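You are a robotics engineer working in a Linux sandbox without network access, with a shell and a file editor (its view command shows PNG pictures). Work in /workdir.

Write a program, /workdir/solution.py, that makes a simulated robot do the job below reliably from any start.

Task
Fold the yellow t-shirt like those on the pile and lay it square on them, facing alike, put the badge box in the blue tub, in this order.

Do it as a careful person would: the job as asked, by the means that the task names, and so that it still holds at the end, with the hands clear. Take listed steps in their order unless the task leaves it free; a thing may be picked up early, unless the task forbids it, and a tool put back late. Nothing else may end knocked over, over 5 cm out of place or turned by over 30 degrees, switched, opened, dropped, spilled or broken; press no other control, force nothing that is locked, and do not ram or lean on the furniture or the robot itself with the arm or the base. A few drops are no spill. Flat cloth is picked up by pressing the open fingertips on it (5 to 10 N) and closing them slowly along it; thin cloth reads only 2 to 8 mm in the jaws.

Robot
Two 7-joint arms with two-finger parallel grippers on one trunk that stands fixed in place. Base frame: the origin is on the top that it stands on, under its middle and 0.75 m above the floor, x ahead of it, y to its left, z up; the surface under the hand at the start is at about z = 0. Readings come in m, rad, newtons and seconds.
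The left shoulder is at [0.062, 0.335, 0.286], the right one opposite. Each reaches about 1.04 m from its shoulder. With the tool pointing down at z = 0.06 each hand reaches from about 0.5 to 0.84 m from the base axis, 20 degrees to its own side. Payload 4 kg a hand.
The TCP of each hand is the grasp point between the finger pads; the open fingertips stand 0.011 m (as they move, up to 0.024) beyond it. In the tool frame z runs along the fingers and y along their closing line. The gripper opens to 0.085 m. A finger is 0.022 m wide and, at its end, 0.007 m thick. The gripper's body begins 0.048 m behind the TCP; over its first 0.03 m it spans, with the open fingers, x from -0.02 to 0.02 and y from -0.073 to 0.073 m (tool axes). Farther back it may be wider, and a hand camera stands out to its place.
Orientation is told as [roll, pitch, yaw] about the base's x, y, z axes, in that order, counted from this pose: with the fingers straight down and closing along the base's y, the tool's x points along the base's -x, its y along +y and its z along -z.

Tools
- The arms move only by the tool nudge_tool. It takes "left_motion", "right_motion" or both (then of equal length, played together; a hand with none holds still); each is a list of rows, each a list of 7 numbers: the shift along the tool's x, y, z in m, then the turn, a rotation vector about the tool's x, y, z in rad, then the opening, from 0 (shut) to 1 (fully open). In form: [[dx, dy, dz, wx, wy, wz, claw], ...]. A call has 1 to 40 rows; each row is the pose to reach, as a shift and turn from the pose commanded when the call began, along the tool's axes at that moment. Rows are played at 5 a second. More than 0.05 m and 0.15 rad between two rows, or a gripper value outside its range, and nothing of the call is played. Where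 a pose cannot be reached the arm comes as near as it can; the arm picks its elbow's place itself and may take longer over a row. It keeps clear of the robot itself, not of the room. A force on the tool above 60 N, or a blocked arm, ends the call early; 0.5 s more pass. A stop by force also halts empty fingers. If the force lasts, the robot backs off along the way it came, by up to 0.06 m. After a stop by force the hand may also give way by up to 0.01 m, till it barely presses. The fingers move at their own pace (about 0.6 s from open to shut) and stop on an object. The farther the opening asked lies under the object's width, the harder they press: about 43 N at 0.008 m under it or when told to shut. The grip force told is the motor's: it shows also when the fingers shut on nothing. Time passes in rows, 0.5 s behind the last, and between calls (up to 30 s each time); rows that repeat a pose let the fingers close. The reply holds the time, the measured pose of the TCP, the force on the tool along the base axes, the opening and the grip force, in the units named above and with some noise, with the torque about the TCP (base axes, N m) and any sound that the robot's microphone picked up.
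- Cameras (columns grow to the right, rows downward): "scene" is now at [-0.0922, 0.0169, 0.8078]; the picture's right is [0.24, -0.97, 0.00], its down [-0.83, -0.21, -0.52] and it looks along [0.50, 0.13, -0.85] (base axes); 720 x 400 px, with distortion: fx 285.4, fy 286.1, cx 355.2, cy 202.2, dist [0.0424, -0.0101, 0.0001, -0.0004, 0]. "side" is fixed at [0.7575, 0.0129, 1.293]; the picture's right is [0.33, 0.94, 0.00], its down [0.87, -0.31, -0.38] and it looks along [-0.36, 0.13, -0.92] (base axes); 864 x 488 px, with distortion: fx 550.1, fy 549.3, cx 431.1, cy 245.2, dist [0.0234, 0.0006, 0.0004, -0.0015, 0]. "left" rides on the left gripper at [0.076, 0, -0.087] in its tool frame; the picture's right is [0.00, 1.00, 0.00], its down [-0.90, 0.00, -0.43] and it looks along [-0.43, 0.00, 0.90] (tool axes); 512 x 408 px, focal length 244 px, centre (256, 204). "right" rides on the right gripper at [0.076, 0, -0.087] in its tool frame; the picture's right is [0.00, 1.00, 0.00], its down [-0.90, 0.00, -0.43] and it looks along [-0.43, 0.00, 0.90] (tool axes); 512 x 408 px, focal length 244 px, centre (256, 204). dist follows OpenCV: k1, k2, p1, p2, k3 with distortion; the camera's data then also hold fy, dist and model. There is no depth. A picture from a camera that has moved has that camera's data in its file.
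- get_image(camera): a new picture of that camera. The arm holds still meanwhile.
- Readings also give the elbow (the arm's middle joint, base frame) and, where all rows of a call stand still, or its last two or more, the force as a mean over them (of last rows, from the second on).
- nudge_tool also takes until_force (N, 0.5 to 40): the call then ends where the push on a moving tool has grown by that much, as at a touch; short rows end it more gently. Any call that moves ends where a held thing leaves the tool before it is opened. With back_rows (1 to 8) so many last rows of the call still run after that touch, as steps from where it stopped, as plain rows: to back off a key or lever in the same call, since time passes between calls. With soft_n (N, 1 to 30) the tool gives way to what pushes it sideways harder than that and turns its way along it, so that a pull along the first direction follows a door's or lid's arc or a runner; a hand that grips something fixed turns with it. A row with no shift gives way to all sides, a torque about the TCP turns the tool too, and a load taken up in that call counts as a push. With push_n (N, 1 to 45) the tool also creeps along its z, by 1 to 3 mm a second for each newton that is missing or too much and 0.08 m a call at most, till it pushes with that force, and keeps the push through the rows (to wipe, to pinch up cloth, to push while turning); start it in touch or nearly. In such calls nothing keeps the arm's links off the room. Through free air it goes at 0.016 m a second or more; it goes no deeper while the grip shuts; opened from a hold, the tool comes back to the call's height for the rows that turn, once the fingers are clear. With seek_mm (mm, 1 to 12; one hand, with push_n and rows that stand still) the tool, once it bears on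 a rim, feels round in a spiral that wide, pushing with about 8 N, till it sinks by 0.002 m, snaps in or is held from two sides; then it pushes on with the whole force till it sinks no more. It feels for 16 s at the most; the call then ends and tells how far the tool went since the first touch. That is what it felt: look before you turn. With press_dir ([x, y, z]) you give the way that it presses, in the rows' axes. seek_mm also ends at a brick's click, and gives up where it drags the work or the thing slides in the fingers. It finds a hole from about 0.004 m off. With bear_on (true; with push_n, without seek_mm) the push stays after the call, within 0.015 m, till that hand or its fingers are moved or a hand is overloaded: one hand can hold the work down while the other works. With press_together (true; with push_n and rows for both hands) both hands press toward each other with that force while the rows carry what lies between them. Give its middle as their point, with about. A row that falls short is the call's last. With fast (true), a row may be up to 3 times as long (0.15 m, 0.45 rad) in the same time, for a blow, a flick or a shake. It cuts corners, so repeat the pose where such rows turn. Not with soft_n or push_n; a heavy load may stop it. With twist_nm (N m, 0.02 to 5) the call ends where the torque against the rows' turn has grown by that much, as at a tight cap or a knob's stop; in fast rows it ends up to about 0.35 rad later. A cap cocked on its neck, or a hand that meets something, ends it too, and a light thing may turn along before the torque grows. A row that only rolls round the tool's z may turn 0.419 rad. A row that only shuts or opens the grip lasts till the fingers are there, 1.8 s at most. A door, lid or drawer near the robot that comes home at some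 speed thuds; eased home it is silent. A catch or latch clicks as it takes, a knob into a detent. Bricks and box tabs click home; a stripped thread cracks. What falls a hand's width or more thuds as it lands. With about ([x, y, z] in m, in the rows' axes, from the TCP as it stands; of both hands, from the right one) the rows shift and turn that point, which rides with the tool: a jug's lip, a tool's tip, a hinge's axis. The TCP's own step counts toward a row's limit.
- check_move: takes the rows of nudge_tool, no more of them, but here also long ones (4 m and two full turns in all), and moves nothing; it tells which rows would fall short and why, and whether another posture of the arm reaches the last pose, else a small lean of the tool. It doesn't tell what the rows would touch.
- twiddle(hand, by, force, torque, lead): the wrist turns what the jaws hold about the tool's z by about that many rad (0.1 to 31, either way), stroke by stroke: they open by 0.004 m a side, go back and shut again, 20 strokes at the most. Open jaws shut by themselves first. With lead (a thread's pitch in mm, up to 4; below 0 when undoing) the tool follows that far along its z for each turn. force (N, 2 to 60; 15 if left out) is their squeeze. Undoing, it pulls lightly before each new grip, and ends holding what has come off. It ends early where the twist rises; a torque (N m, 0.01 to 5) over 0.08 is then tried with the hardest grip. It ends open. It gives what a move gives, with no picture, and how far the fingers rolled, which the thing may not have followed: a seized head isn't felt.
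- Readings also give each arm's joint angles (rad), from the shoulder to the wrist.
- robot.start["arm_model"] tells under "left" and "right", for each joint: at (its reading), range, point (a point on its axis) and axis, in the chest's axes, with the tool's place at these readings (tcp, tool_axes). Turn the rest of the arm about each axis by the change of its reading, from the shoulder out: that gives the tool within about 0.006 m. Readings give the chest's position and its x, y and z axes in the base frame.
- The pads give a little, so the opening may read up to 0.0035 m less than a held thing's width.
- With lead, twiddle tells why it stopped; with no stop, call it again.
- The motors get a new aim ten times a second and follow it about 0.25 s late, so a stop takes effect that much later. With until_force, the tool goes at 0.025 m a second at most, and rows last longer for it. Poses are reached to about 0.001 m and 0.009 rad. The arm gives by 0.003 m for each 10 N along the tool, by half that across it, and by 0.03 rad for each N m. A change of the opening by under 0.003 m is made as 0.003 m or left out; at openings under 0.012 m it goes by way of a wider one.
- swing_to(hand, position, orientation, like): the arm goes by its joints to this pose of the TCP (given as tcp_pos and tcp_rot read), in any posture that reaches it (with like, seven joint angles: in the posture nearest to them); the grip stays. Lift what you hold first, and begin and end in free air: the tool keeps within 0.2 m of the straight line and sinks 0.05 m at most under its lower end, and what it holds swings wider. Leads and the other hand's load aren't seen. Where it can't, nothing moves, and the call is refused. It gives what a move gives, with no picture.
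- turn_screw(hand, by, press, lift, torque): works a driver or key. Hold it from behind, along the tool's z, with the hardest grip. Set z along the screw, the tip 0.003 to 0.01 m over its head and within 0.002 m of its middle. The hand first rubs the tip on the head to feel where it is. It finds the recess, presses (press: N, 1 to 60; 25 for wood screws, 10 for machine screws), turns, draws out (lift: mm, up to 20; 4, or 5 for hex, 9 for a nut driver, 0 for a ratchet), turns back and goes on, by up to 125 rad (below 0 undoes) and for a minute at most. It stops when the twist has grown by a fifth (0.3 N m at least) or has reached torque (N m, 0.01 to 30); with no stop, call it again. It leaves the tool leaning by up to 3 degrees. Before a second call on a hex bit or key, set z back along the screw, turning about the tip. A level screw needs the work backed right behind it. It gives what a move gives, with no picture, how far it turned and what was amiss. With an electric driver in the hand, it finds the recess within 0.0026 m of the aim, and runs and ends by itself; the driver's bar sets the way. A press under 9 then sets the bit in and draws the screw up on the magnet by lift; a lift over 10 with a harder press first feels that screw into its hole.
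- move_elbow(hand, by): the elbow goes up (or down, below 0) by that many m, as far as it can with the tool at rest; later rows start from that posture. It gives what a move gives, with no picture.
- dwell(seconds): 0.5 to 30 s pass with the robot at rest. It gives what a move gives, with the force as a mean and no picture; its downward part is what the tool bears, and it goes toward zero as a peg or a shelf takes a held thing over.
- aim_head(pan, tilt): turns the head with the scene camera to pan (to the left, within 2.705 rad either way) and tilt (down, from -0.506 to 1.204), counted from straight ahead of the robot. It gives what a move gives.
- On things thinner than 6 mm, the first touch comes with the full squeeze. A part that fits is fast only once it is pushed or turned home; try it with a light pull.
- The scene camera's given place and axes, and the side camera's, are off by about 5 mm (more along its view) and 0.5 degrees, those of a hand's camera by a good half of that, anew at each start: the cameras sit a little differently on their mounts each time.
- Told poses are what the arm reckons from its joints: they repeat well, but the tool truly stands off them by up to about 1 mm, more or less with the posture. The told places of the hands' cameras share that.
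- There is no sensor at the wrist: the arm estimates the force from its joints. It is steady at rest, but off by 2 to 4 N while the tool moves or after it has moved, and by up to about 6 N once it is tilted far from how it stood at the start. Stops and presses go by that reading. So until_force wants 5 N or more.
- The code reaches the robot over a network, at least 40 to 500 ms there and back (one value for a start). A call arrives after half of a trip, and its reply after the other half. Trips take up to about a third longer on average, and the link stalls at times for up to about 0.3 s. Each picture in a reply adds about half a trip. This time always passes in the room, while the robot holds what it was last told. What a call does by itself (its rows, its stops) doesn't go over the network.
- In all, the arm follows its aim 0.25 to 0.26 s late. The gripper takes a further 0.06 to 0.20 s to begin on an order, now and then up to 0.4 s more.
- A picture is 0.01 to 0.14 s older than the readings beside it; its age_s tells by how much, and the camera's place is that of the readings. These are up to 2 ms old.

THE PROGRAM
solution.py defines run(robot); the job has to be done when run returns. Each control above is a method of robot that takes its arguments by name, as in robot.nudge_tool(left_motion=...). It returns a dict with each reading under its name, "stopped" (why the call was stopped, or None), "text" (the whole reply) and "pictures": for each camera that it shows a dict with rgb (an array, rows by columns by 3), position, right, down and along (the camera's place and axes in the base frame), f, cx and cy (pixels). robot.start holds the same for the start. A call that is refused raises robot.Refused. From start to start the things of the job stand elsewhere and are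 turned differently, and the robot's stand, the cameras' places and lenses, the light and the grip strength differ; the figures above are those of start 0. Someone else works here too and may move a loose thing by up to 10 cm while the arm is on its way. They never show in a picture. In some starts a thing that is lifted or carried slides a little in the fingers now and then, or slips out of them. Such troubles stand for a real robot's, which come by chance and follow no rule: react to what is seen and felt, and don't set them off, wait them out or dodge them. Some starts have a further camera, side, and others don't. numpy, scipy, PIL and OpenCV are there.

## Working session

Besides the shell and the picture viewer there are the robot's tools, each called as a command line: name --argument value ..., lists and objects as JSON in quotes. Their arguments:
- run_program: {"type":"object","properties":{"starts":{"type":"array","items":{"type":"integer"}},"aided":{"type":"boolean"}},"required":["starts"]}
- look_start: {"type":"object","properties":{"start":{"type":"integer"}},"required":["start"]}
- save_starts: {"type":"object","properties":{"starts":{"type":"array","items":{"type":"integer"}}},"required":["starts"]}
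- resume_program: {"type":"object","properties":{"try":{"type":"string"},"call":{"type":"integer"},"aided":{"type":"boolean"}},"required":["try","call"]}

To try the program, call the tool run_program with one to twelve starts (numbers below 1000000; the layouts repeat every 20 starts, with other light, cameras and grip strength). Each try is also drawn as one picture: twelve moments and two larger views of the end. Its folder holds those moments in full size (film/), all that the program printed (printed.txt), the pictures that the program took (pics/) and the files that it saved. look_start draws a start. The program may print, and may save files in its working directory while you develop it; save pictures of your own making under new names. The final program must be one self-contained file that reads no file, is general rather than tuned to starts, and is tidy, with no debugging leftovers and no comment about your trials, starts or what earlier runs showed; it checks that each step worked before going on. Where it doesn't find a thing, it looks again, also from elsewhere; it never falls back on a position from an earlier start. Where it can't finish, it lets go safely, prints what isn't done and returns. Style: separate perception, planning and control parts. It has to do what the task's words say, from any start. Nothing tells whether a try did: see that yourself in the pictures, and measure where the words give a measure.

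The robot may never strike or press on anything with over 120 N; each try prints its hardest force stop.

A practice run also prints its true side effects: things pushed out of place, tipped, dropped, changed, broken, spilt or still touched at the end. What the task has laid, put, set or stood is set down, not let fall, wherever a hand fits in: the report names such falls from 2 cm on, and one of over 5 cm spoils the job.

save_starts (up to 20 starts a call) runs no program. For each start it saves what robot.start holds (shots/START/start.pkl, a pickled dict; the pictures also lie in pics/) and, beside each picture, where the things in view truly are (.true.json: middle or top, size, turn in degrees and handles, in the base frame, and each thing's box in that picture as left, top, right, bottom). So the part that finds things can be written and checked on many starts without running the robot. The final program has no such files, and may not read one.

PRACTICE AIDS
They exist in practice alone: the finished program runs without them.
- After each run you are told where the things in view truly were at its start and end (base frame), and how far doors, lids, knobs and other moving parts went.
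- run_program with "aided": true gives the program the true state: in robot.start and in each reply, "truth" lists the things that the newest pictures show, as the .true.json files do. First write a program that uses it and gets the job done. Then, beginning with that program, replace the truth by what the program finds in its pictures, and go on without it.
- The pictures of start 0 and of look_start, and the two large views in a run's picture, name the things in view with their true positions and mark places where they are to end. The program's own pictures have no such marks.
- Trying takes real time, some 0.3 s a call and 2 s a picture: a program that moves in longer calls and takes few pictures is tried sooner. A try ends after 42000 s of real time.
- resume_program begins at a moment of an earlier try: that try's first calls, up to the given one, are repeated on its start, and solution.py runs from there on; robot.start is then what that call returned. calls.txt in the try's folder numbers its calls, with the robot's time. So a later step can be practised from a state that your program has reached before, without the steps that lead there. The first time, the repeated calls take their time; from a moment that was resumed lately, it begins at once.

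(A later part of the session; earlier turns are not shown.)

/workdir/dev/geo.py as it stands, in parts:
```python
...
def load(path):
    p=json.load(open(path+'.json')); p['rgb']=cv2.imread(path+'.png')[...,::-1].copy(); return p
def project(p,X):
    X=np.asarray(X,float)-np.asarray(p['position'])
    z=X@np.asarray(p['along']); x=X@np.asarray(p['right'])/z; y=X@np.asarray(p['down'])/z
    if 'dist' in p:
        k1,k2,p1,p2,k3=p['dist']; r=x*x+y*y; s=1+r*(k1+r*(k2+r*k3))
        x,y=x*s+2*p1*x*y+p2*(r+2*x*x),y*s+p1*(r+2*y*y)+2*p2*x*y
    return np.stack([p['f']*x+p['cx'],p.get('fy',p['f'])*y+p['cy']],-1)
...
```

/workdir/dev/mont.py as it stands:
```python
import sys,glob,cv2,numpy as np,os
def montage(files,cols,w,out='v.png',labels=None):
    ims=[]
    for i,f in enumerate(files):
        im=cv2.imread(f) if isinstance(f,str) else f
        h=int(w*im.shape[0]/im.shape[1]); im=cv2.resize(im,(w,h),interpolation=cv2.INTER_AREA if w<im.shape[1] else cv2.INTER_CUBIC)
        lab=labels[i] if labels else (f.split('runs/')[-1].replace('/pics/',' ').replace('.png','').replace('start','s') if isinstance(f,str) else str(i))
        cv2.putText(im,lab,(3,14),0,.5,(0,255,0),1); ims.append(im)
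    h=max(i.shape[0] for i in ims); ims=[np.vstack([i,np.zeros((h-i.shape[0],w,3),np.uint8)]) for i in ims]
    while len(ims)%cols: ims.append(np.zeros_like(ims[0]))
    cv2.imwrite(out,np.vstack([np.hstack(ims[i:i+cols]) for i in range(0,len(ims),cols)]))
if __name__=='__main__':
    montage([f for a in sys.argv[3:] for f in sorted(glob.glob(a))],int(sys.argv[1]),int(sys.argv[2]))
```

```bash
cd /workdir/dev; grep -vE 'rows|tray|tub|badge' ../runs/005_start0/log.txt | sed 's/clock.*stop=/ /;s/ q \[.*//' | cut -c1-110 | tail -32;  grep -vE 'rows|tray|tub|badge|board|folded' ../runs/005_start1/log.txt | sed 's/clock.*stop=/ /;s/ q \[.*//' | cut -c1-110 | sed -n '8,16p';  grep -vE 'rows|tray|tub|badge|board|folded' ../runs/005_start3/log.txt | sed 's/clock.*stop=/ /;s/ q \[.*//' | cut -c1-110 | tail -18|grep left; python3 mont.py 3 512 '../runs/005_start0/pics/0*[1-9]_left.png' '../runs/005_start0/pics/0[1-9]0_left.png' '../runs/005_start3/pics/0*[1-9]_left.png'
```

```text
    folded yellow t-shirt [0.376, 0.734, 0.035] 93.0 0
    folded yellow t-shirt [0.372, 0.728, 0.015] 90.0 0
    shirt board [0.378, 0.732, 0.003] 91.0 0
[5] nudge_tool  t=21.9 dt=4.2 real=12  None
     left [0.3799, 0.9111, 0.0119] err [ 0.002 -0.002 -0.001] F [-0.2, -1.1, 0.0] w 0.0852
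[6] nudge_tool  t=23.9 dt=2.0 real=14  None
     left [0.3788, 0.8127, 0.0155] err [0.001 0.003 0.003] F [-1.2, 5.6, 0.6] w 0.0852
[7] get_image side t=None dt=0.0 real=4  None
[8] nudge_tool  t=26.4 dt=2.5 real=18  None
     left [0.3791, 0.7019, 0.0151] err [0.001 0.002 0.003] F [0.1, 4.9, -1.2] w 0.0852
[9] nudge_tool  t=28.5 dt=2.1 real=10  None
     left [0.3786, 0.7192, 0.1486] err [ 0.001 -0.001 -0.001] F [0.2, -2.0, 0.4] w 0.0852
[10] nudge_tool  t=30.9 dt=2.4 real=13  None
     left [0.4198, 0.549, 0.4203] err [-0.    -0.001  0.   ] F [-0.5, -1.6, -0.5] w 0.0852
[11] get_image left t=None dt=0.0 real=2  None
    folded yellow t-shirt [0.373, 0.54, 0.035] 91.0 0
    folded yellow t-shirt [0.368, 0.535, 0.015] 89.0 0
    shirt board [0.375, 0.531, 0.003] 90.0 0
[12] nudge_tool  t=35.3 dt=4.4 real=16  None
     left [0.3781, 0.3384, 0.014] err [ 0.    -0.002  0.001] F [-1.0, -3.0, 1.9] w 0.0852
[13] nudge_tool  t=37.3 dt=2.0 real=14  None
     left [0.3782, 0.4463, 0.0139] err [ 0.    -0.004  0.001] F [1.2, -9.1, 2.4] w 0.0852
[14] nudge_tool  t=39.3 dt=2.0 real=17  None
     left [0.3783, 0.5569, 0.0136] err [ 0.    -0.004  0.001] F [0.3, -7.9, 1.2] w 0.0852
[15] nudge_tool  t=40.7 dt=1.4 real=7  None
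     left [0.3778, 0.5387, 0.1498] err [-0.    -0.001 -0.   ] F [-1.4, 0.2, -2.0] w 0.0852
[16] nudge_tool  t=43.1 dt=2.4 real=8  None
     left [0.421, 0.6995, 0.4201] err [ 0.001 -0.     0.   ] F [-1.8, -2.5, -0.7] w 0.0852
[17] get_image left t=None dt=0.0 real=2  None
    folded yellow t-shirt [0.375, 0.73, 0.035] 91.0 0
    folded yellow t-shirt [0.37, 0.727, 0.015] 88.0 0
    shirt board [0.377, 0.728, 0.003] 89.0 0
[5] nudge_tool  t=19.4 dt=2.5 real=7  None
     left [0.3772, 0.7294, 0.0697] err [ 0.001 -0.001 -0.   ] F [1.7, -1.5, 0.3] w 0.0851
[6] nudge_tool  t=21.6 dt=2.2 real=11  stopped in row 7 (left hand): the force on the tool changed by as much 
     left [0.3775, 0.7303, 0.0537] err [0.002 0.    0.024] F [0.1, -2.7, 3.7] w 0.0851
     TEXT ["left joints allow a turn about the tool's z of: [2.967, -4.712]", "stopped in row 7 (left hand): t
[7] nudge_tool  t=24.3 dt=2.7 real=22  None
     left [0.3785, 0.6389, 0.0508] err [ 0.003  0.009 -0.003] F [0.4, 9.4, 14.5] w 0.0869
     TEXT ["left joints allow a turn about the tool's z of: [3.316, -4.887]"]
[8] nudge_tool  t=25.4 dt=1.1 real=8  None
[6] get_image left t=None dt=0.0 real=2  None
     left [0.6264, 0.4616, 0.0383] err [ 0.    -0.001  0.001] F [0.8, -0.3, -0.7] w 0.0852
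     left [0.6263, 0.4617, 0.0388] err [ 0.    -0.001  0.002] F [0.9, -1.1, -0.3] w 0.0492
     left [0.6676, 0.6779, 0.1405] err [ 0.001 -0.002  0.001] F [0.0, -0.5, -0.4] w 0.0492
[10] get_image left t=None dt=0.0 real=4  None
     left [0.6676, 0.6785, 0.0513] err [ 0.001 -0.002  0.001] F [0.2, -0.3, -0.7] w 0.0492
[12] nudge_tool  t=33.0 dt=1.9 real=11  stopped in row 5 (left hand): the force on the tool changed by as much
     left [0.6679, 0.6788, 0.0389] err [ 0.001 -0.001  0.009] F [-0.1, -0.5, 1.5] w 0.0492
     TEXT ["left joints allow a turn about the tool's z of: [4.363, -2.094]", "stopped in row 5 (left hand): t
     left [0.6676, 0.6787, 0.1579] err [-0.    -0.    -0.001] F [1.9, -0.3, 0.2] w 0.0636
     left [0.4193, 0.7, 0.4188] err [-0.001  0.    -0.001] F [0.9, -0.7, -0.3] w 0.0852
[15] get_image left t=None dt=0.0 real=2  None
```

View /workdir/dev/v.png

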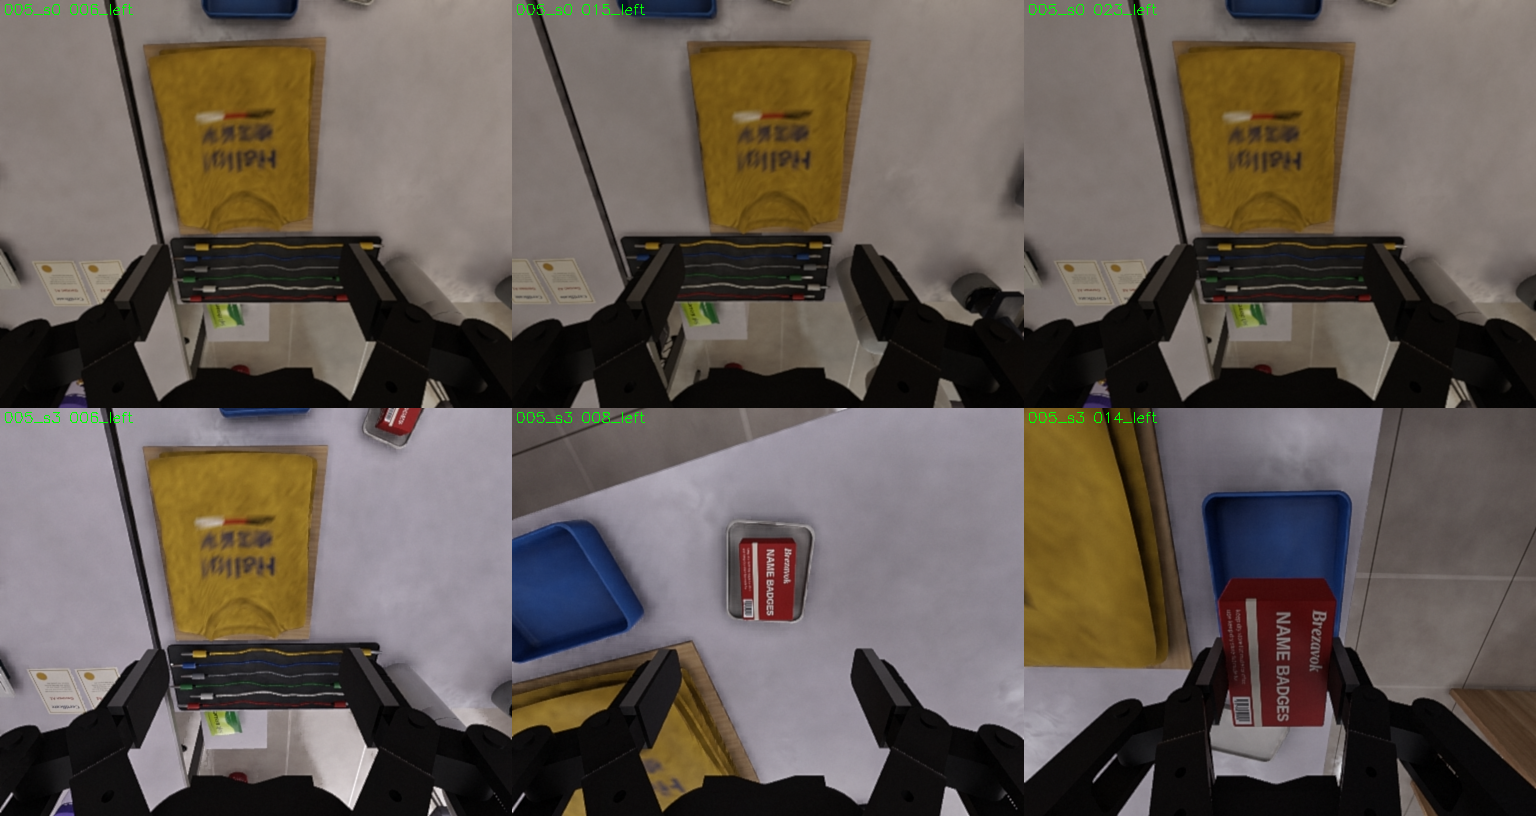

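```bash
cd /workdir/dev; cat > v3.py <<'E'
from geo import *
import glob
def rect(f,O,U,V,u0,u1,v0,v1,res=0.0012):
    p=load(f[:-4]); u,v=np.meshgrid(np.arange(u0,u1,res),np.arange(v1,v0,-res))
    X=np.array(O)+u[...,None]*np.array(U)+v[...,None]*np.array(V)
    uv=project(p,X).astype(np.float32); im=cv2.remap(p['rgb'],uv[...,0],uv[...,1],cv2.INTER_CUBIC)[...,::-1]
    im=np.clip(im*1.4,0,255).astype(np.uint8)
    for a in np.arange(np.ceil(u0*10),u1*10)/10:
        for b in np.arange(np.ceil(v0*10),v1*10)/10:
            c=(int((a-u0)/res),int((v1-b)/res)); cv2.circle(im,c,2,(255,0,0),-1)
            if abs(a)<1e-6 or abs(b-.3)<1e-6: cv2.putText(im,'%.1f,%.1f'%(a,b),c,0,.35,(0,255,0),1)
    return im
f5=sorted(glob.glob('../runs/004_start5/pics/*_scene.png'))[3]
f11=sorted(glob.glob('../runs/004_start11/pics/*_scene.png'))
a=rect(f5,(.52,.15,0),(0,-1,0),(0,0,1),-.42,.42,.1,.8)
b=rect(f11[3],(.505,.15,0),(0,-1,0),(0,0,1),-.42,.42,.1,.8)
f=sorted(glob.glob('../runs/004_start11/pics/*_left.png'))[-1]
c=rect(f,(0,0,.002),(0,-1,0),(1,0,0),-.25,.17,.3,.65,.0006)
d=rect(f11[5],(.575,.2,0),(0,-1,0),(0,0,1),-.42,.42,.25,.95)
h=min(x.shape[0] for x in(a,b,c,d)); w=min(x.shape[1] for x in(a,b,c,d))
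cv2.imwrite('v.png',np.vstack([np.hstack([a[:h,:w],b[:h,:w]]),np.hstack([c[:h,:w],d[:h,:w]])]))
E
python3 v3.py; grep truth ../runs/004_start5/printed.txt | sed -n '9p'; grep truth ../runs/004_start11/printed.txt | sed -n '11p;15p;17p';  grep truth ../runs/004_start5/printed.txt | sed -n '11p'
```

```text
     truth [[0.484, 0.194, 0.001], [0.453, 0.422, 0.002], [0.469, 0.492, 0.364], [0.489, 0.075, 0.007]] neck [0.493, 0.419, 0.059] open 0.21
     truth [[0.567, 0.242, 0.417], [0.514, 0.517, 0.697], [0.494, 0.272, 0.245], [0.519, -0.204, 0.715]] neck [0.498, -0.074, 0.393] open 0.18
     truth [[0.446, 0.155, 0.008], [0.338, 0.406, 0.002], [0.541, 0.221, 0.002], [0.369, -0.043, 0.433]] neck [0.44, -0.072, 0.12] open 0.33
     truth [[0.568, -0.003, 0.357], [0.582, 0.434, 0.326], [0.534, 0.537, 0.752], [0.567, -0.109, 0.856]] neck [0.617, 0.258, 0.837] open 0.12
     truth [[0.51, -0.041, 0.187], [0.506, 0.413, 0.221], [0.542, 0.468, 0.707], [0.525, -0.153, 0.721]] neck [0.548, 0.177, 0.568] open 0.13
```

View /workdir/dev/v.png

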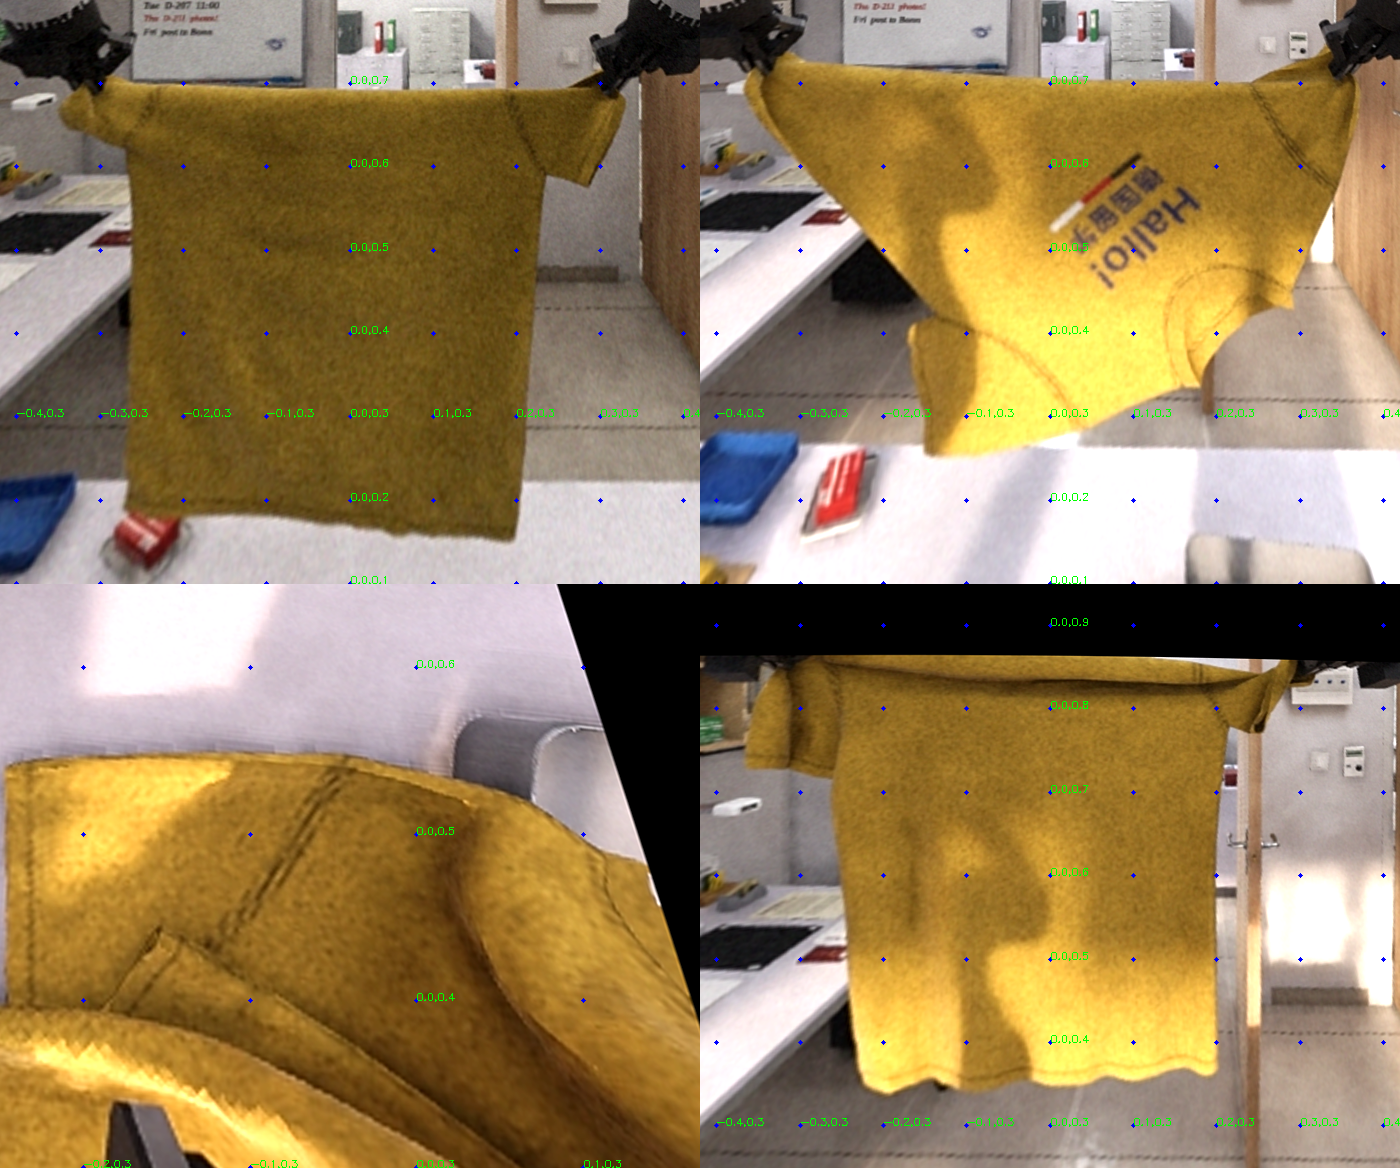

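```bash
cd /workdir; ls -la . dev runs; cat dev/base.py; cat dev/mk.sh
```

```text
.:
total 44
drwxr-xr-x  8 agent agent 4096 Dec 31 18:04 .
drwxr-xr-x 22 root  root  4096 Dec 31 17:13 ..
drwxr-xr-x  2 agent agent 4096 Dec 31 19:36 __pycache__
drwxr-xr-x  2 agent agent 4096 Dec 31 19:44 dev
drwxr-xr-x  2 agent agent 4096 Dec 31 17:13 pics
drwxr-xr-x 20 agent agent 4096 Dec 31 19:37 runs
drwxr-xr-x 22 agent agent 4096 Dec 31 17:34 shots
-rw-r--r--  1 agent agent 8458 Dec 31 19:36 solution.py
drwxr-xr-x  3 agent agent 4096 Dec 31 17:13 start0

dev:
total 21220
drwxr-xr-x 2 agent agent    4096 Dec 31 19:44 .
drwxr-xr-x 8 agent agent    4096 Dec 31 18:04 ..
-rw-r--r-- 1 agent agent    5792 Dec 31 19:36 base.py
-rw-r--r-- 1 agent agent     976 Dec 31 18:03 c1.py
-rw-r--r-- 1 agent agent    5614 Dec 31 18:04 e2.py
-rw-r--r-- 1 agent agent    2646 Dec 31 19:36 e3.py
-rw-r--r-- 1 agent agent    1282 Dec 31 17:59 geo.py
-rw-r--r-- 1 agent agent    2601 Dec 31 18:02 kin.py
-rw-r--r-- 1 agent agent    1057 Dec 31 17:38 m1.py
-rw-r--r-- 1 agent agent 2624896 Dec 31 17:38 m_left0.png
-rw-r--r-- 1 agent agent 2713358 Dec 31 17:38 m_left1.png
-rw-r--r-- 1 agent agent 3234752 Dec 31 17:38 m_scene0.png
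-rw-r--r-- 1 agent agent 3293125 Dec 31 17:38 m_scene1.png
-rw-r--r-- 1 agent agent 3340971 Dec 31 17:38 m_side0.png
-rw-r--r-- 1 agent agent 3476738 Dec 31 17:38 m_side1.png
-rwxr-xr-x 1 agent agent     210 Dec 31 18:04 mk.sh
-rw-r--r-- 1 agent agent    2030 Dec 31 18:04 mock.py
-rw-r--r-- 1 agent agent     925 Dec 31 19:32 mont.py
-rw-r--r-- 1 agent agent 2125353 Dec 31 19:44 v.png
-rw-r--r-- 1 agent agent  844516 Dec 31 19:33 v2.png
-rw-r--r-- 1 agent agent     656 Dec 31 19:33 v2.py
-rw-r--r-- 1 agent agent    1263 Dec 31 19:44 v3.py

runs:
total 80
drwxr-xr-x 20 agent agent 4096 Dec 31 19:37 .
drwxr-xr-x  8 agent agent 4096 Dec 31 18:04 ..
drwxr-xr-x  3 agent agent 4096 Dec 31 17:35 002_start1
drwxr-xr-x  4 agent agent 4096 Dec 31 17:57 003_start0
drwxr-xr-x  4 agent agent 4096 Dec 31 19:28 004_start0
drwxr-xr-x  4 agent agent 4096 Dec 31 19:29 004_start1
drwxr-xr-x  4 agent agent 4096 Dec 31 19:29 004_start10
drwxr-xr-x  4 agent agent 4096 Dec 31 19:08 004_start11
drwxr-xr-x  4 agent agent 4096 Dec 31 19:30 004_start2
drwxr-xr-x  4 agent agent 4096 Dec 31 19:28 004_start3
drwxr-xr-x  4 agent agent 4096 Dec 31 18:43 004_start4
drwxr-xr-x  4 agent agent 4096 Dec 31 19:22 004_start5
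drwxr-xr-x  4 agent agent 4096 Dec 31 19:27 004_start6
drwxr-xr-x  4 agent agent 4096 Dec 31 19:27 004_start7
drwxr-xr-x  4 agent agent 4096 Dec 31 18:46 004_start8
drwxr-xr-x  4 agent agent 4096 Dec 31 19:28 004_start9
drwxr-xr-x  4 agent agent 4096 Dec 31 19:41 005_start0
drwxr-xr-x  4 agent agent 4096 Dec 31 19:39 005_start1
drwxr-xr-x  4 agent agent 4096 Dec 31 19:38 005_start2
drwxr-xr-x  4 agent agent 4096 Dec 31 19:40 005_start3
import numpy as np, time, os, sys, cv2, json
from scipy.spatial.transform import Rotation as Rot
np.set_printoptions(precision=3,suppress=True,linewidth=200)
R0=np.diag([-1.,1,-1])
H=('left','right'); OTHER={'left':'right','right':'left'}; SIDE={'left':1,'right':-1}
SH={'left':np.array([.06,.33,.286]),'right':np.array([.06,-.33,.286])}
def rpy(v): return Rot.from_euler('xyz',v).as_matrix()@R0
def tool(az,el,roll=0.):
    a,e=np.radians([az,el])
    z=np.array([np.cos(e)*np.cos(a),np.cos(e)*np.sin(a),-np.sin(e)])
    x=np.array([np.sin(e)*np.cos(a),np.sin(e)*np.sin(a),np.cos(e)])
    return np.stack([x,np.cross(z,x),z],1)@Rot.from_rotvec([0,0,np.radians(roll)]).as_matrix()
def azim(h,p): return np.degrees(np.arctan2(p[1]-SH[h][1],p[0]-SH[h][0]))
def steep(h,p,lim=0.70):
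    d=np.hypot(*(np.array(p[:2])-SH[h][:2]))
    for el in np.arange(90,-35,-1.):
        e=np.radians(el)
        if np.hypot(d-.31*np.cos(e),p[2]+.31*np.sin(e)-.286)<lim: return el
    return el
def pose(h,p,roll=0,el=None,az=None,g=0):
    return np.array([*p,azim(h,p) if az is None else az,steep(h,p) if el is None else el,roll,g],float)
def project(p,X):
    X=np.asarray(X,float)-np.asarray(p['position'])
    z=np.maximum(X@np.asarray(p['along']),1e-3); x=X@np.asarray(p['right'])/z; y=X@np.asarray(p['down'])/z
    if 'dist' in p:
        k1,k2,p1,p2,k3=p['dist']; r=np.minimum(x*x+y*y,4); s=1+r*(k1+r*(k2+r*k3))
        x,y=x*s+2*p1*x*y+p2*(r+2*x*x),y*s+p1*(r+2*y*y)+2*p2*x*y
    return np.stack([p['f']*x+p['cx'],p.get('fy',p['f'])*y+p['cy']],-1)
def yellow(rgb):
    r,g,b=cv2.GaussianBlur(rgb.astype(np.float32),(0,0),0.8).transpose(2,0,1)
    return (b<0.55*r)&(g-b>0.55*(r-b))&(g<r*1.0)&(r>25)
def plane_mask(p,X):
    uv=project(p,X).astype(np.float32)
    return cv2.remap(yellow(p['rgb']).astype(np.uint8),uv[...,0],uv[...,1],cv2.INTER_NEAREST)
def biggest(m):
    m=cv2.morphologyEx(m,cv2.MORPH_OPEN,np.ones((3,3),np.uint8))
    n,l,st,_=cv2.connectedComponentsWithStats(m)
    return l==1+np.argmax(st[1:,4]) if n>1 else m>0
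class Out(Exception): pass
_LOG=open("log.txt","w")
def print(*a,flush=True): _LOG.write(" ".join(map(str,a))+"\n"); _LOG.flush()
class Bot:
    def __init__(s,robot,deadline):
        s.r=robot; s.last=robot.start; s.dead=deadline; s.c={}; s.cmd={}; s.t0=time.time(); s.truth=None; s.n=0
        for h in H: s.sync(h)
        s.note(s.last)
    def sync(s,h): s.cmd[h]=(np.array(s.last[h+'_tcp_pos']),rpy(s.last[h+'_tcp_rot']))
    def note(s,r):
        for t in r.get('truth',[]) or []:
            if t['name']=='yellow t-shirt': s.truth=t
    def call(s,name,**kw):
        if time.time()>s.dead: raise Out()
        t=time.time(); t0=s.last.get('t',0); r=getattr(s.r,name)(**kw); s.n+=1
        if 'left_tcp_pos' in r: s.last=r
        s.note(r)
        print(f"[{s.n}] {name} {kw.get('camera','')} t={r.get('t')} dt={r.get('t',t0)-t0:.1f} real={time.time()-t:.0f} clock={time.strftime('%H:%M:%S')} stop={r.get('stopped')}",flush=True)
        return r
    def show(s,h):
        r=s.last; print('    ',h,r[h+'_tcp_pos'],'err',np.array(r[h+'_tcp_pos'])-s.cmd[h][0],'F',r[h+'_force'],'w',r[h+'_width'],'q',np.round(r[h+'_joint angles'],2),flush=True)
    def swing(s,h,P):
        R=tool(*P[3:6]); e=Rot.from_matrix(R@R0).as_euler('xyz')
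        s.call('swing_to',hand=h,position=list(map(float,P[:3])),orientation=list(map(float,e)),like=[float(-SIDE[h]*np.radians(P[3])),.3,0,1.5,0,1.3,float(SIDE[h]*np.radians(P[5]))])
        s.c[h]=P.copy(); s.c[h][6]=min(1,s.last[h+'_width']/.085); s.sync(h); s.show(h)
    def play(s,*segs,step=0.08,turn=0.25,**kw):
        """each seg: dict hand->pose, optional n / step"""
        hands=[h for h in H if any(h in g for g in segs)]; cur={h:s.c[h].copy() for h in hands}; tr={h:[] for h in hands}
        for g in segs:
            n=g.get('n',1); st=g.get('step',step)
            for h in hands:
                if h in g:
                    a,b=cur[h],g[h]; Rs=[tool(*(a+(b-a)*k/8)[3:6]) for k in range(9)]
                    ang=8*max(Rot.from_matrix(Rs[k].T@Rs[k+1]).magnitude() for k in range(8))
                    n=max(n,int(np.ceil(np.linalg.norm((b-a)[:3])/st)),int(np.ceil(ang/turn)))
            for h in hands:
                b=g.get(h,cur[h]); tr[h]+=[cur[h]+(b-cur[h])*k/n for k in range(1,n+1)]; cur[h]=b.copy()
        N=len(tr[hands[0]])
        for i in range(0,N,40):
            a={}; fast=False
            for h in hands:
                p,R=s.cmd[h]; rows=[]; pp,RR=p,R
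                for P in tr[h][i:i+40]:
                    Q=tool(*P[3:6])
                    fast|=np.linalg.norm(P[:3]-pp)>0.0495 or Rot.from_matrix(RR.T@Q).magnitude()>0.148; pp,RR=P[:3],Q
                    rows.append([*map(float,R.T@(P[:3]-p)),*map(float,Rot.from_matrix(R.T@Q).as_rotvec()),float(np.clip(P[6],0,1))])
                a[h+'_motion']=rows
            if fast: a['fast']=True
            r=s.call('nudge_tool',**a,**kw); print('     rows',len(rows),'fast',fast)
            for h in hands:
                P=tr[h][i:i+40][-1]; s.c[h]=P.copy(); s.cmd[h]=(P[:3].copy(),tool(*P[3:6])); s.show(h)
                if r['stopped'] or kw or np.linalg.norm(np.array(r[h+'_tcp_pos'])-P[:3])>0.012:
                    s.sync(h); s.c[h][:3]=s.cmd[h][0]
            if r['stopped'] or kw: print('     TEXT',[l for l in r['text'].split('\n') if not l.startswith(('left_','right_','chest','head','t:'))])
            if r['stopped']: break
        return r
    def at(s,h,dz=0,g=None,z=None):
        P=s.c[h].copy(); P[2]+=dz
        if z is not None: P[2]=z
        if g is not None: P[6]=g
        return P
    def pic(s,cam):
        r=s.call('get_image',camera=cam); t=s.truth
        print('     truth',t['own_corners'],'neck',t['neck'],'open',t['lies_open'],flush=True)
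        return r['pictures'][cam]
#!/bin/bash
# mk.sh minutes files...
m=$1; shift; cd /workdir/dev
{ cat base.py; echo "DEADLINE=$(( $(date +%s) + m*60 ))"; cat "$@"; } > ../solution.py; python3 -m py_compile ../solution.py && echo ok $(date)
```

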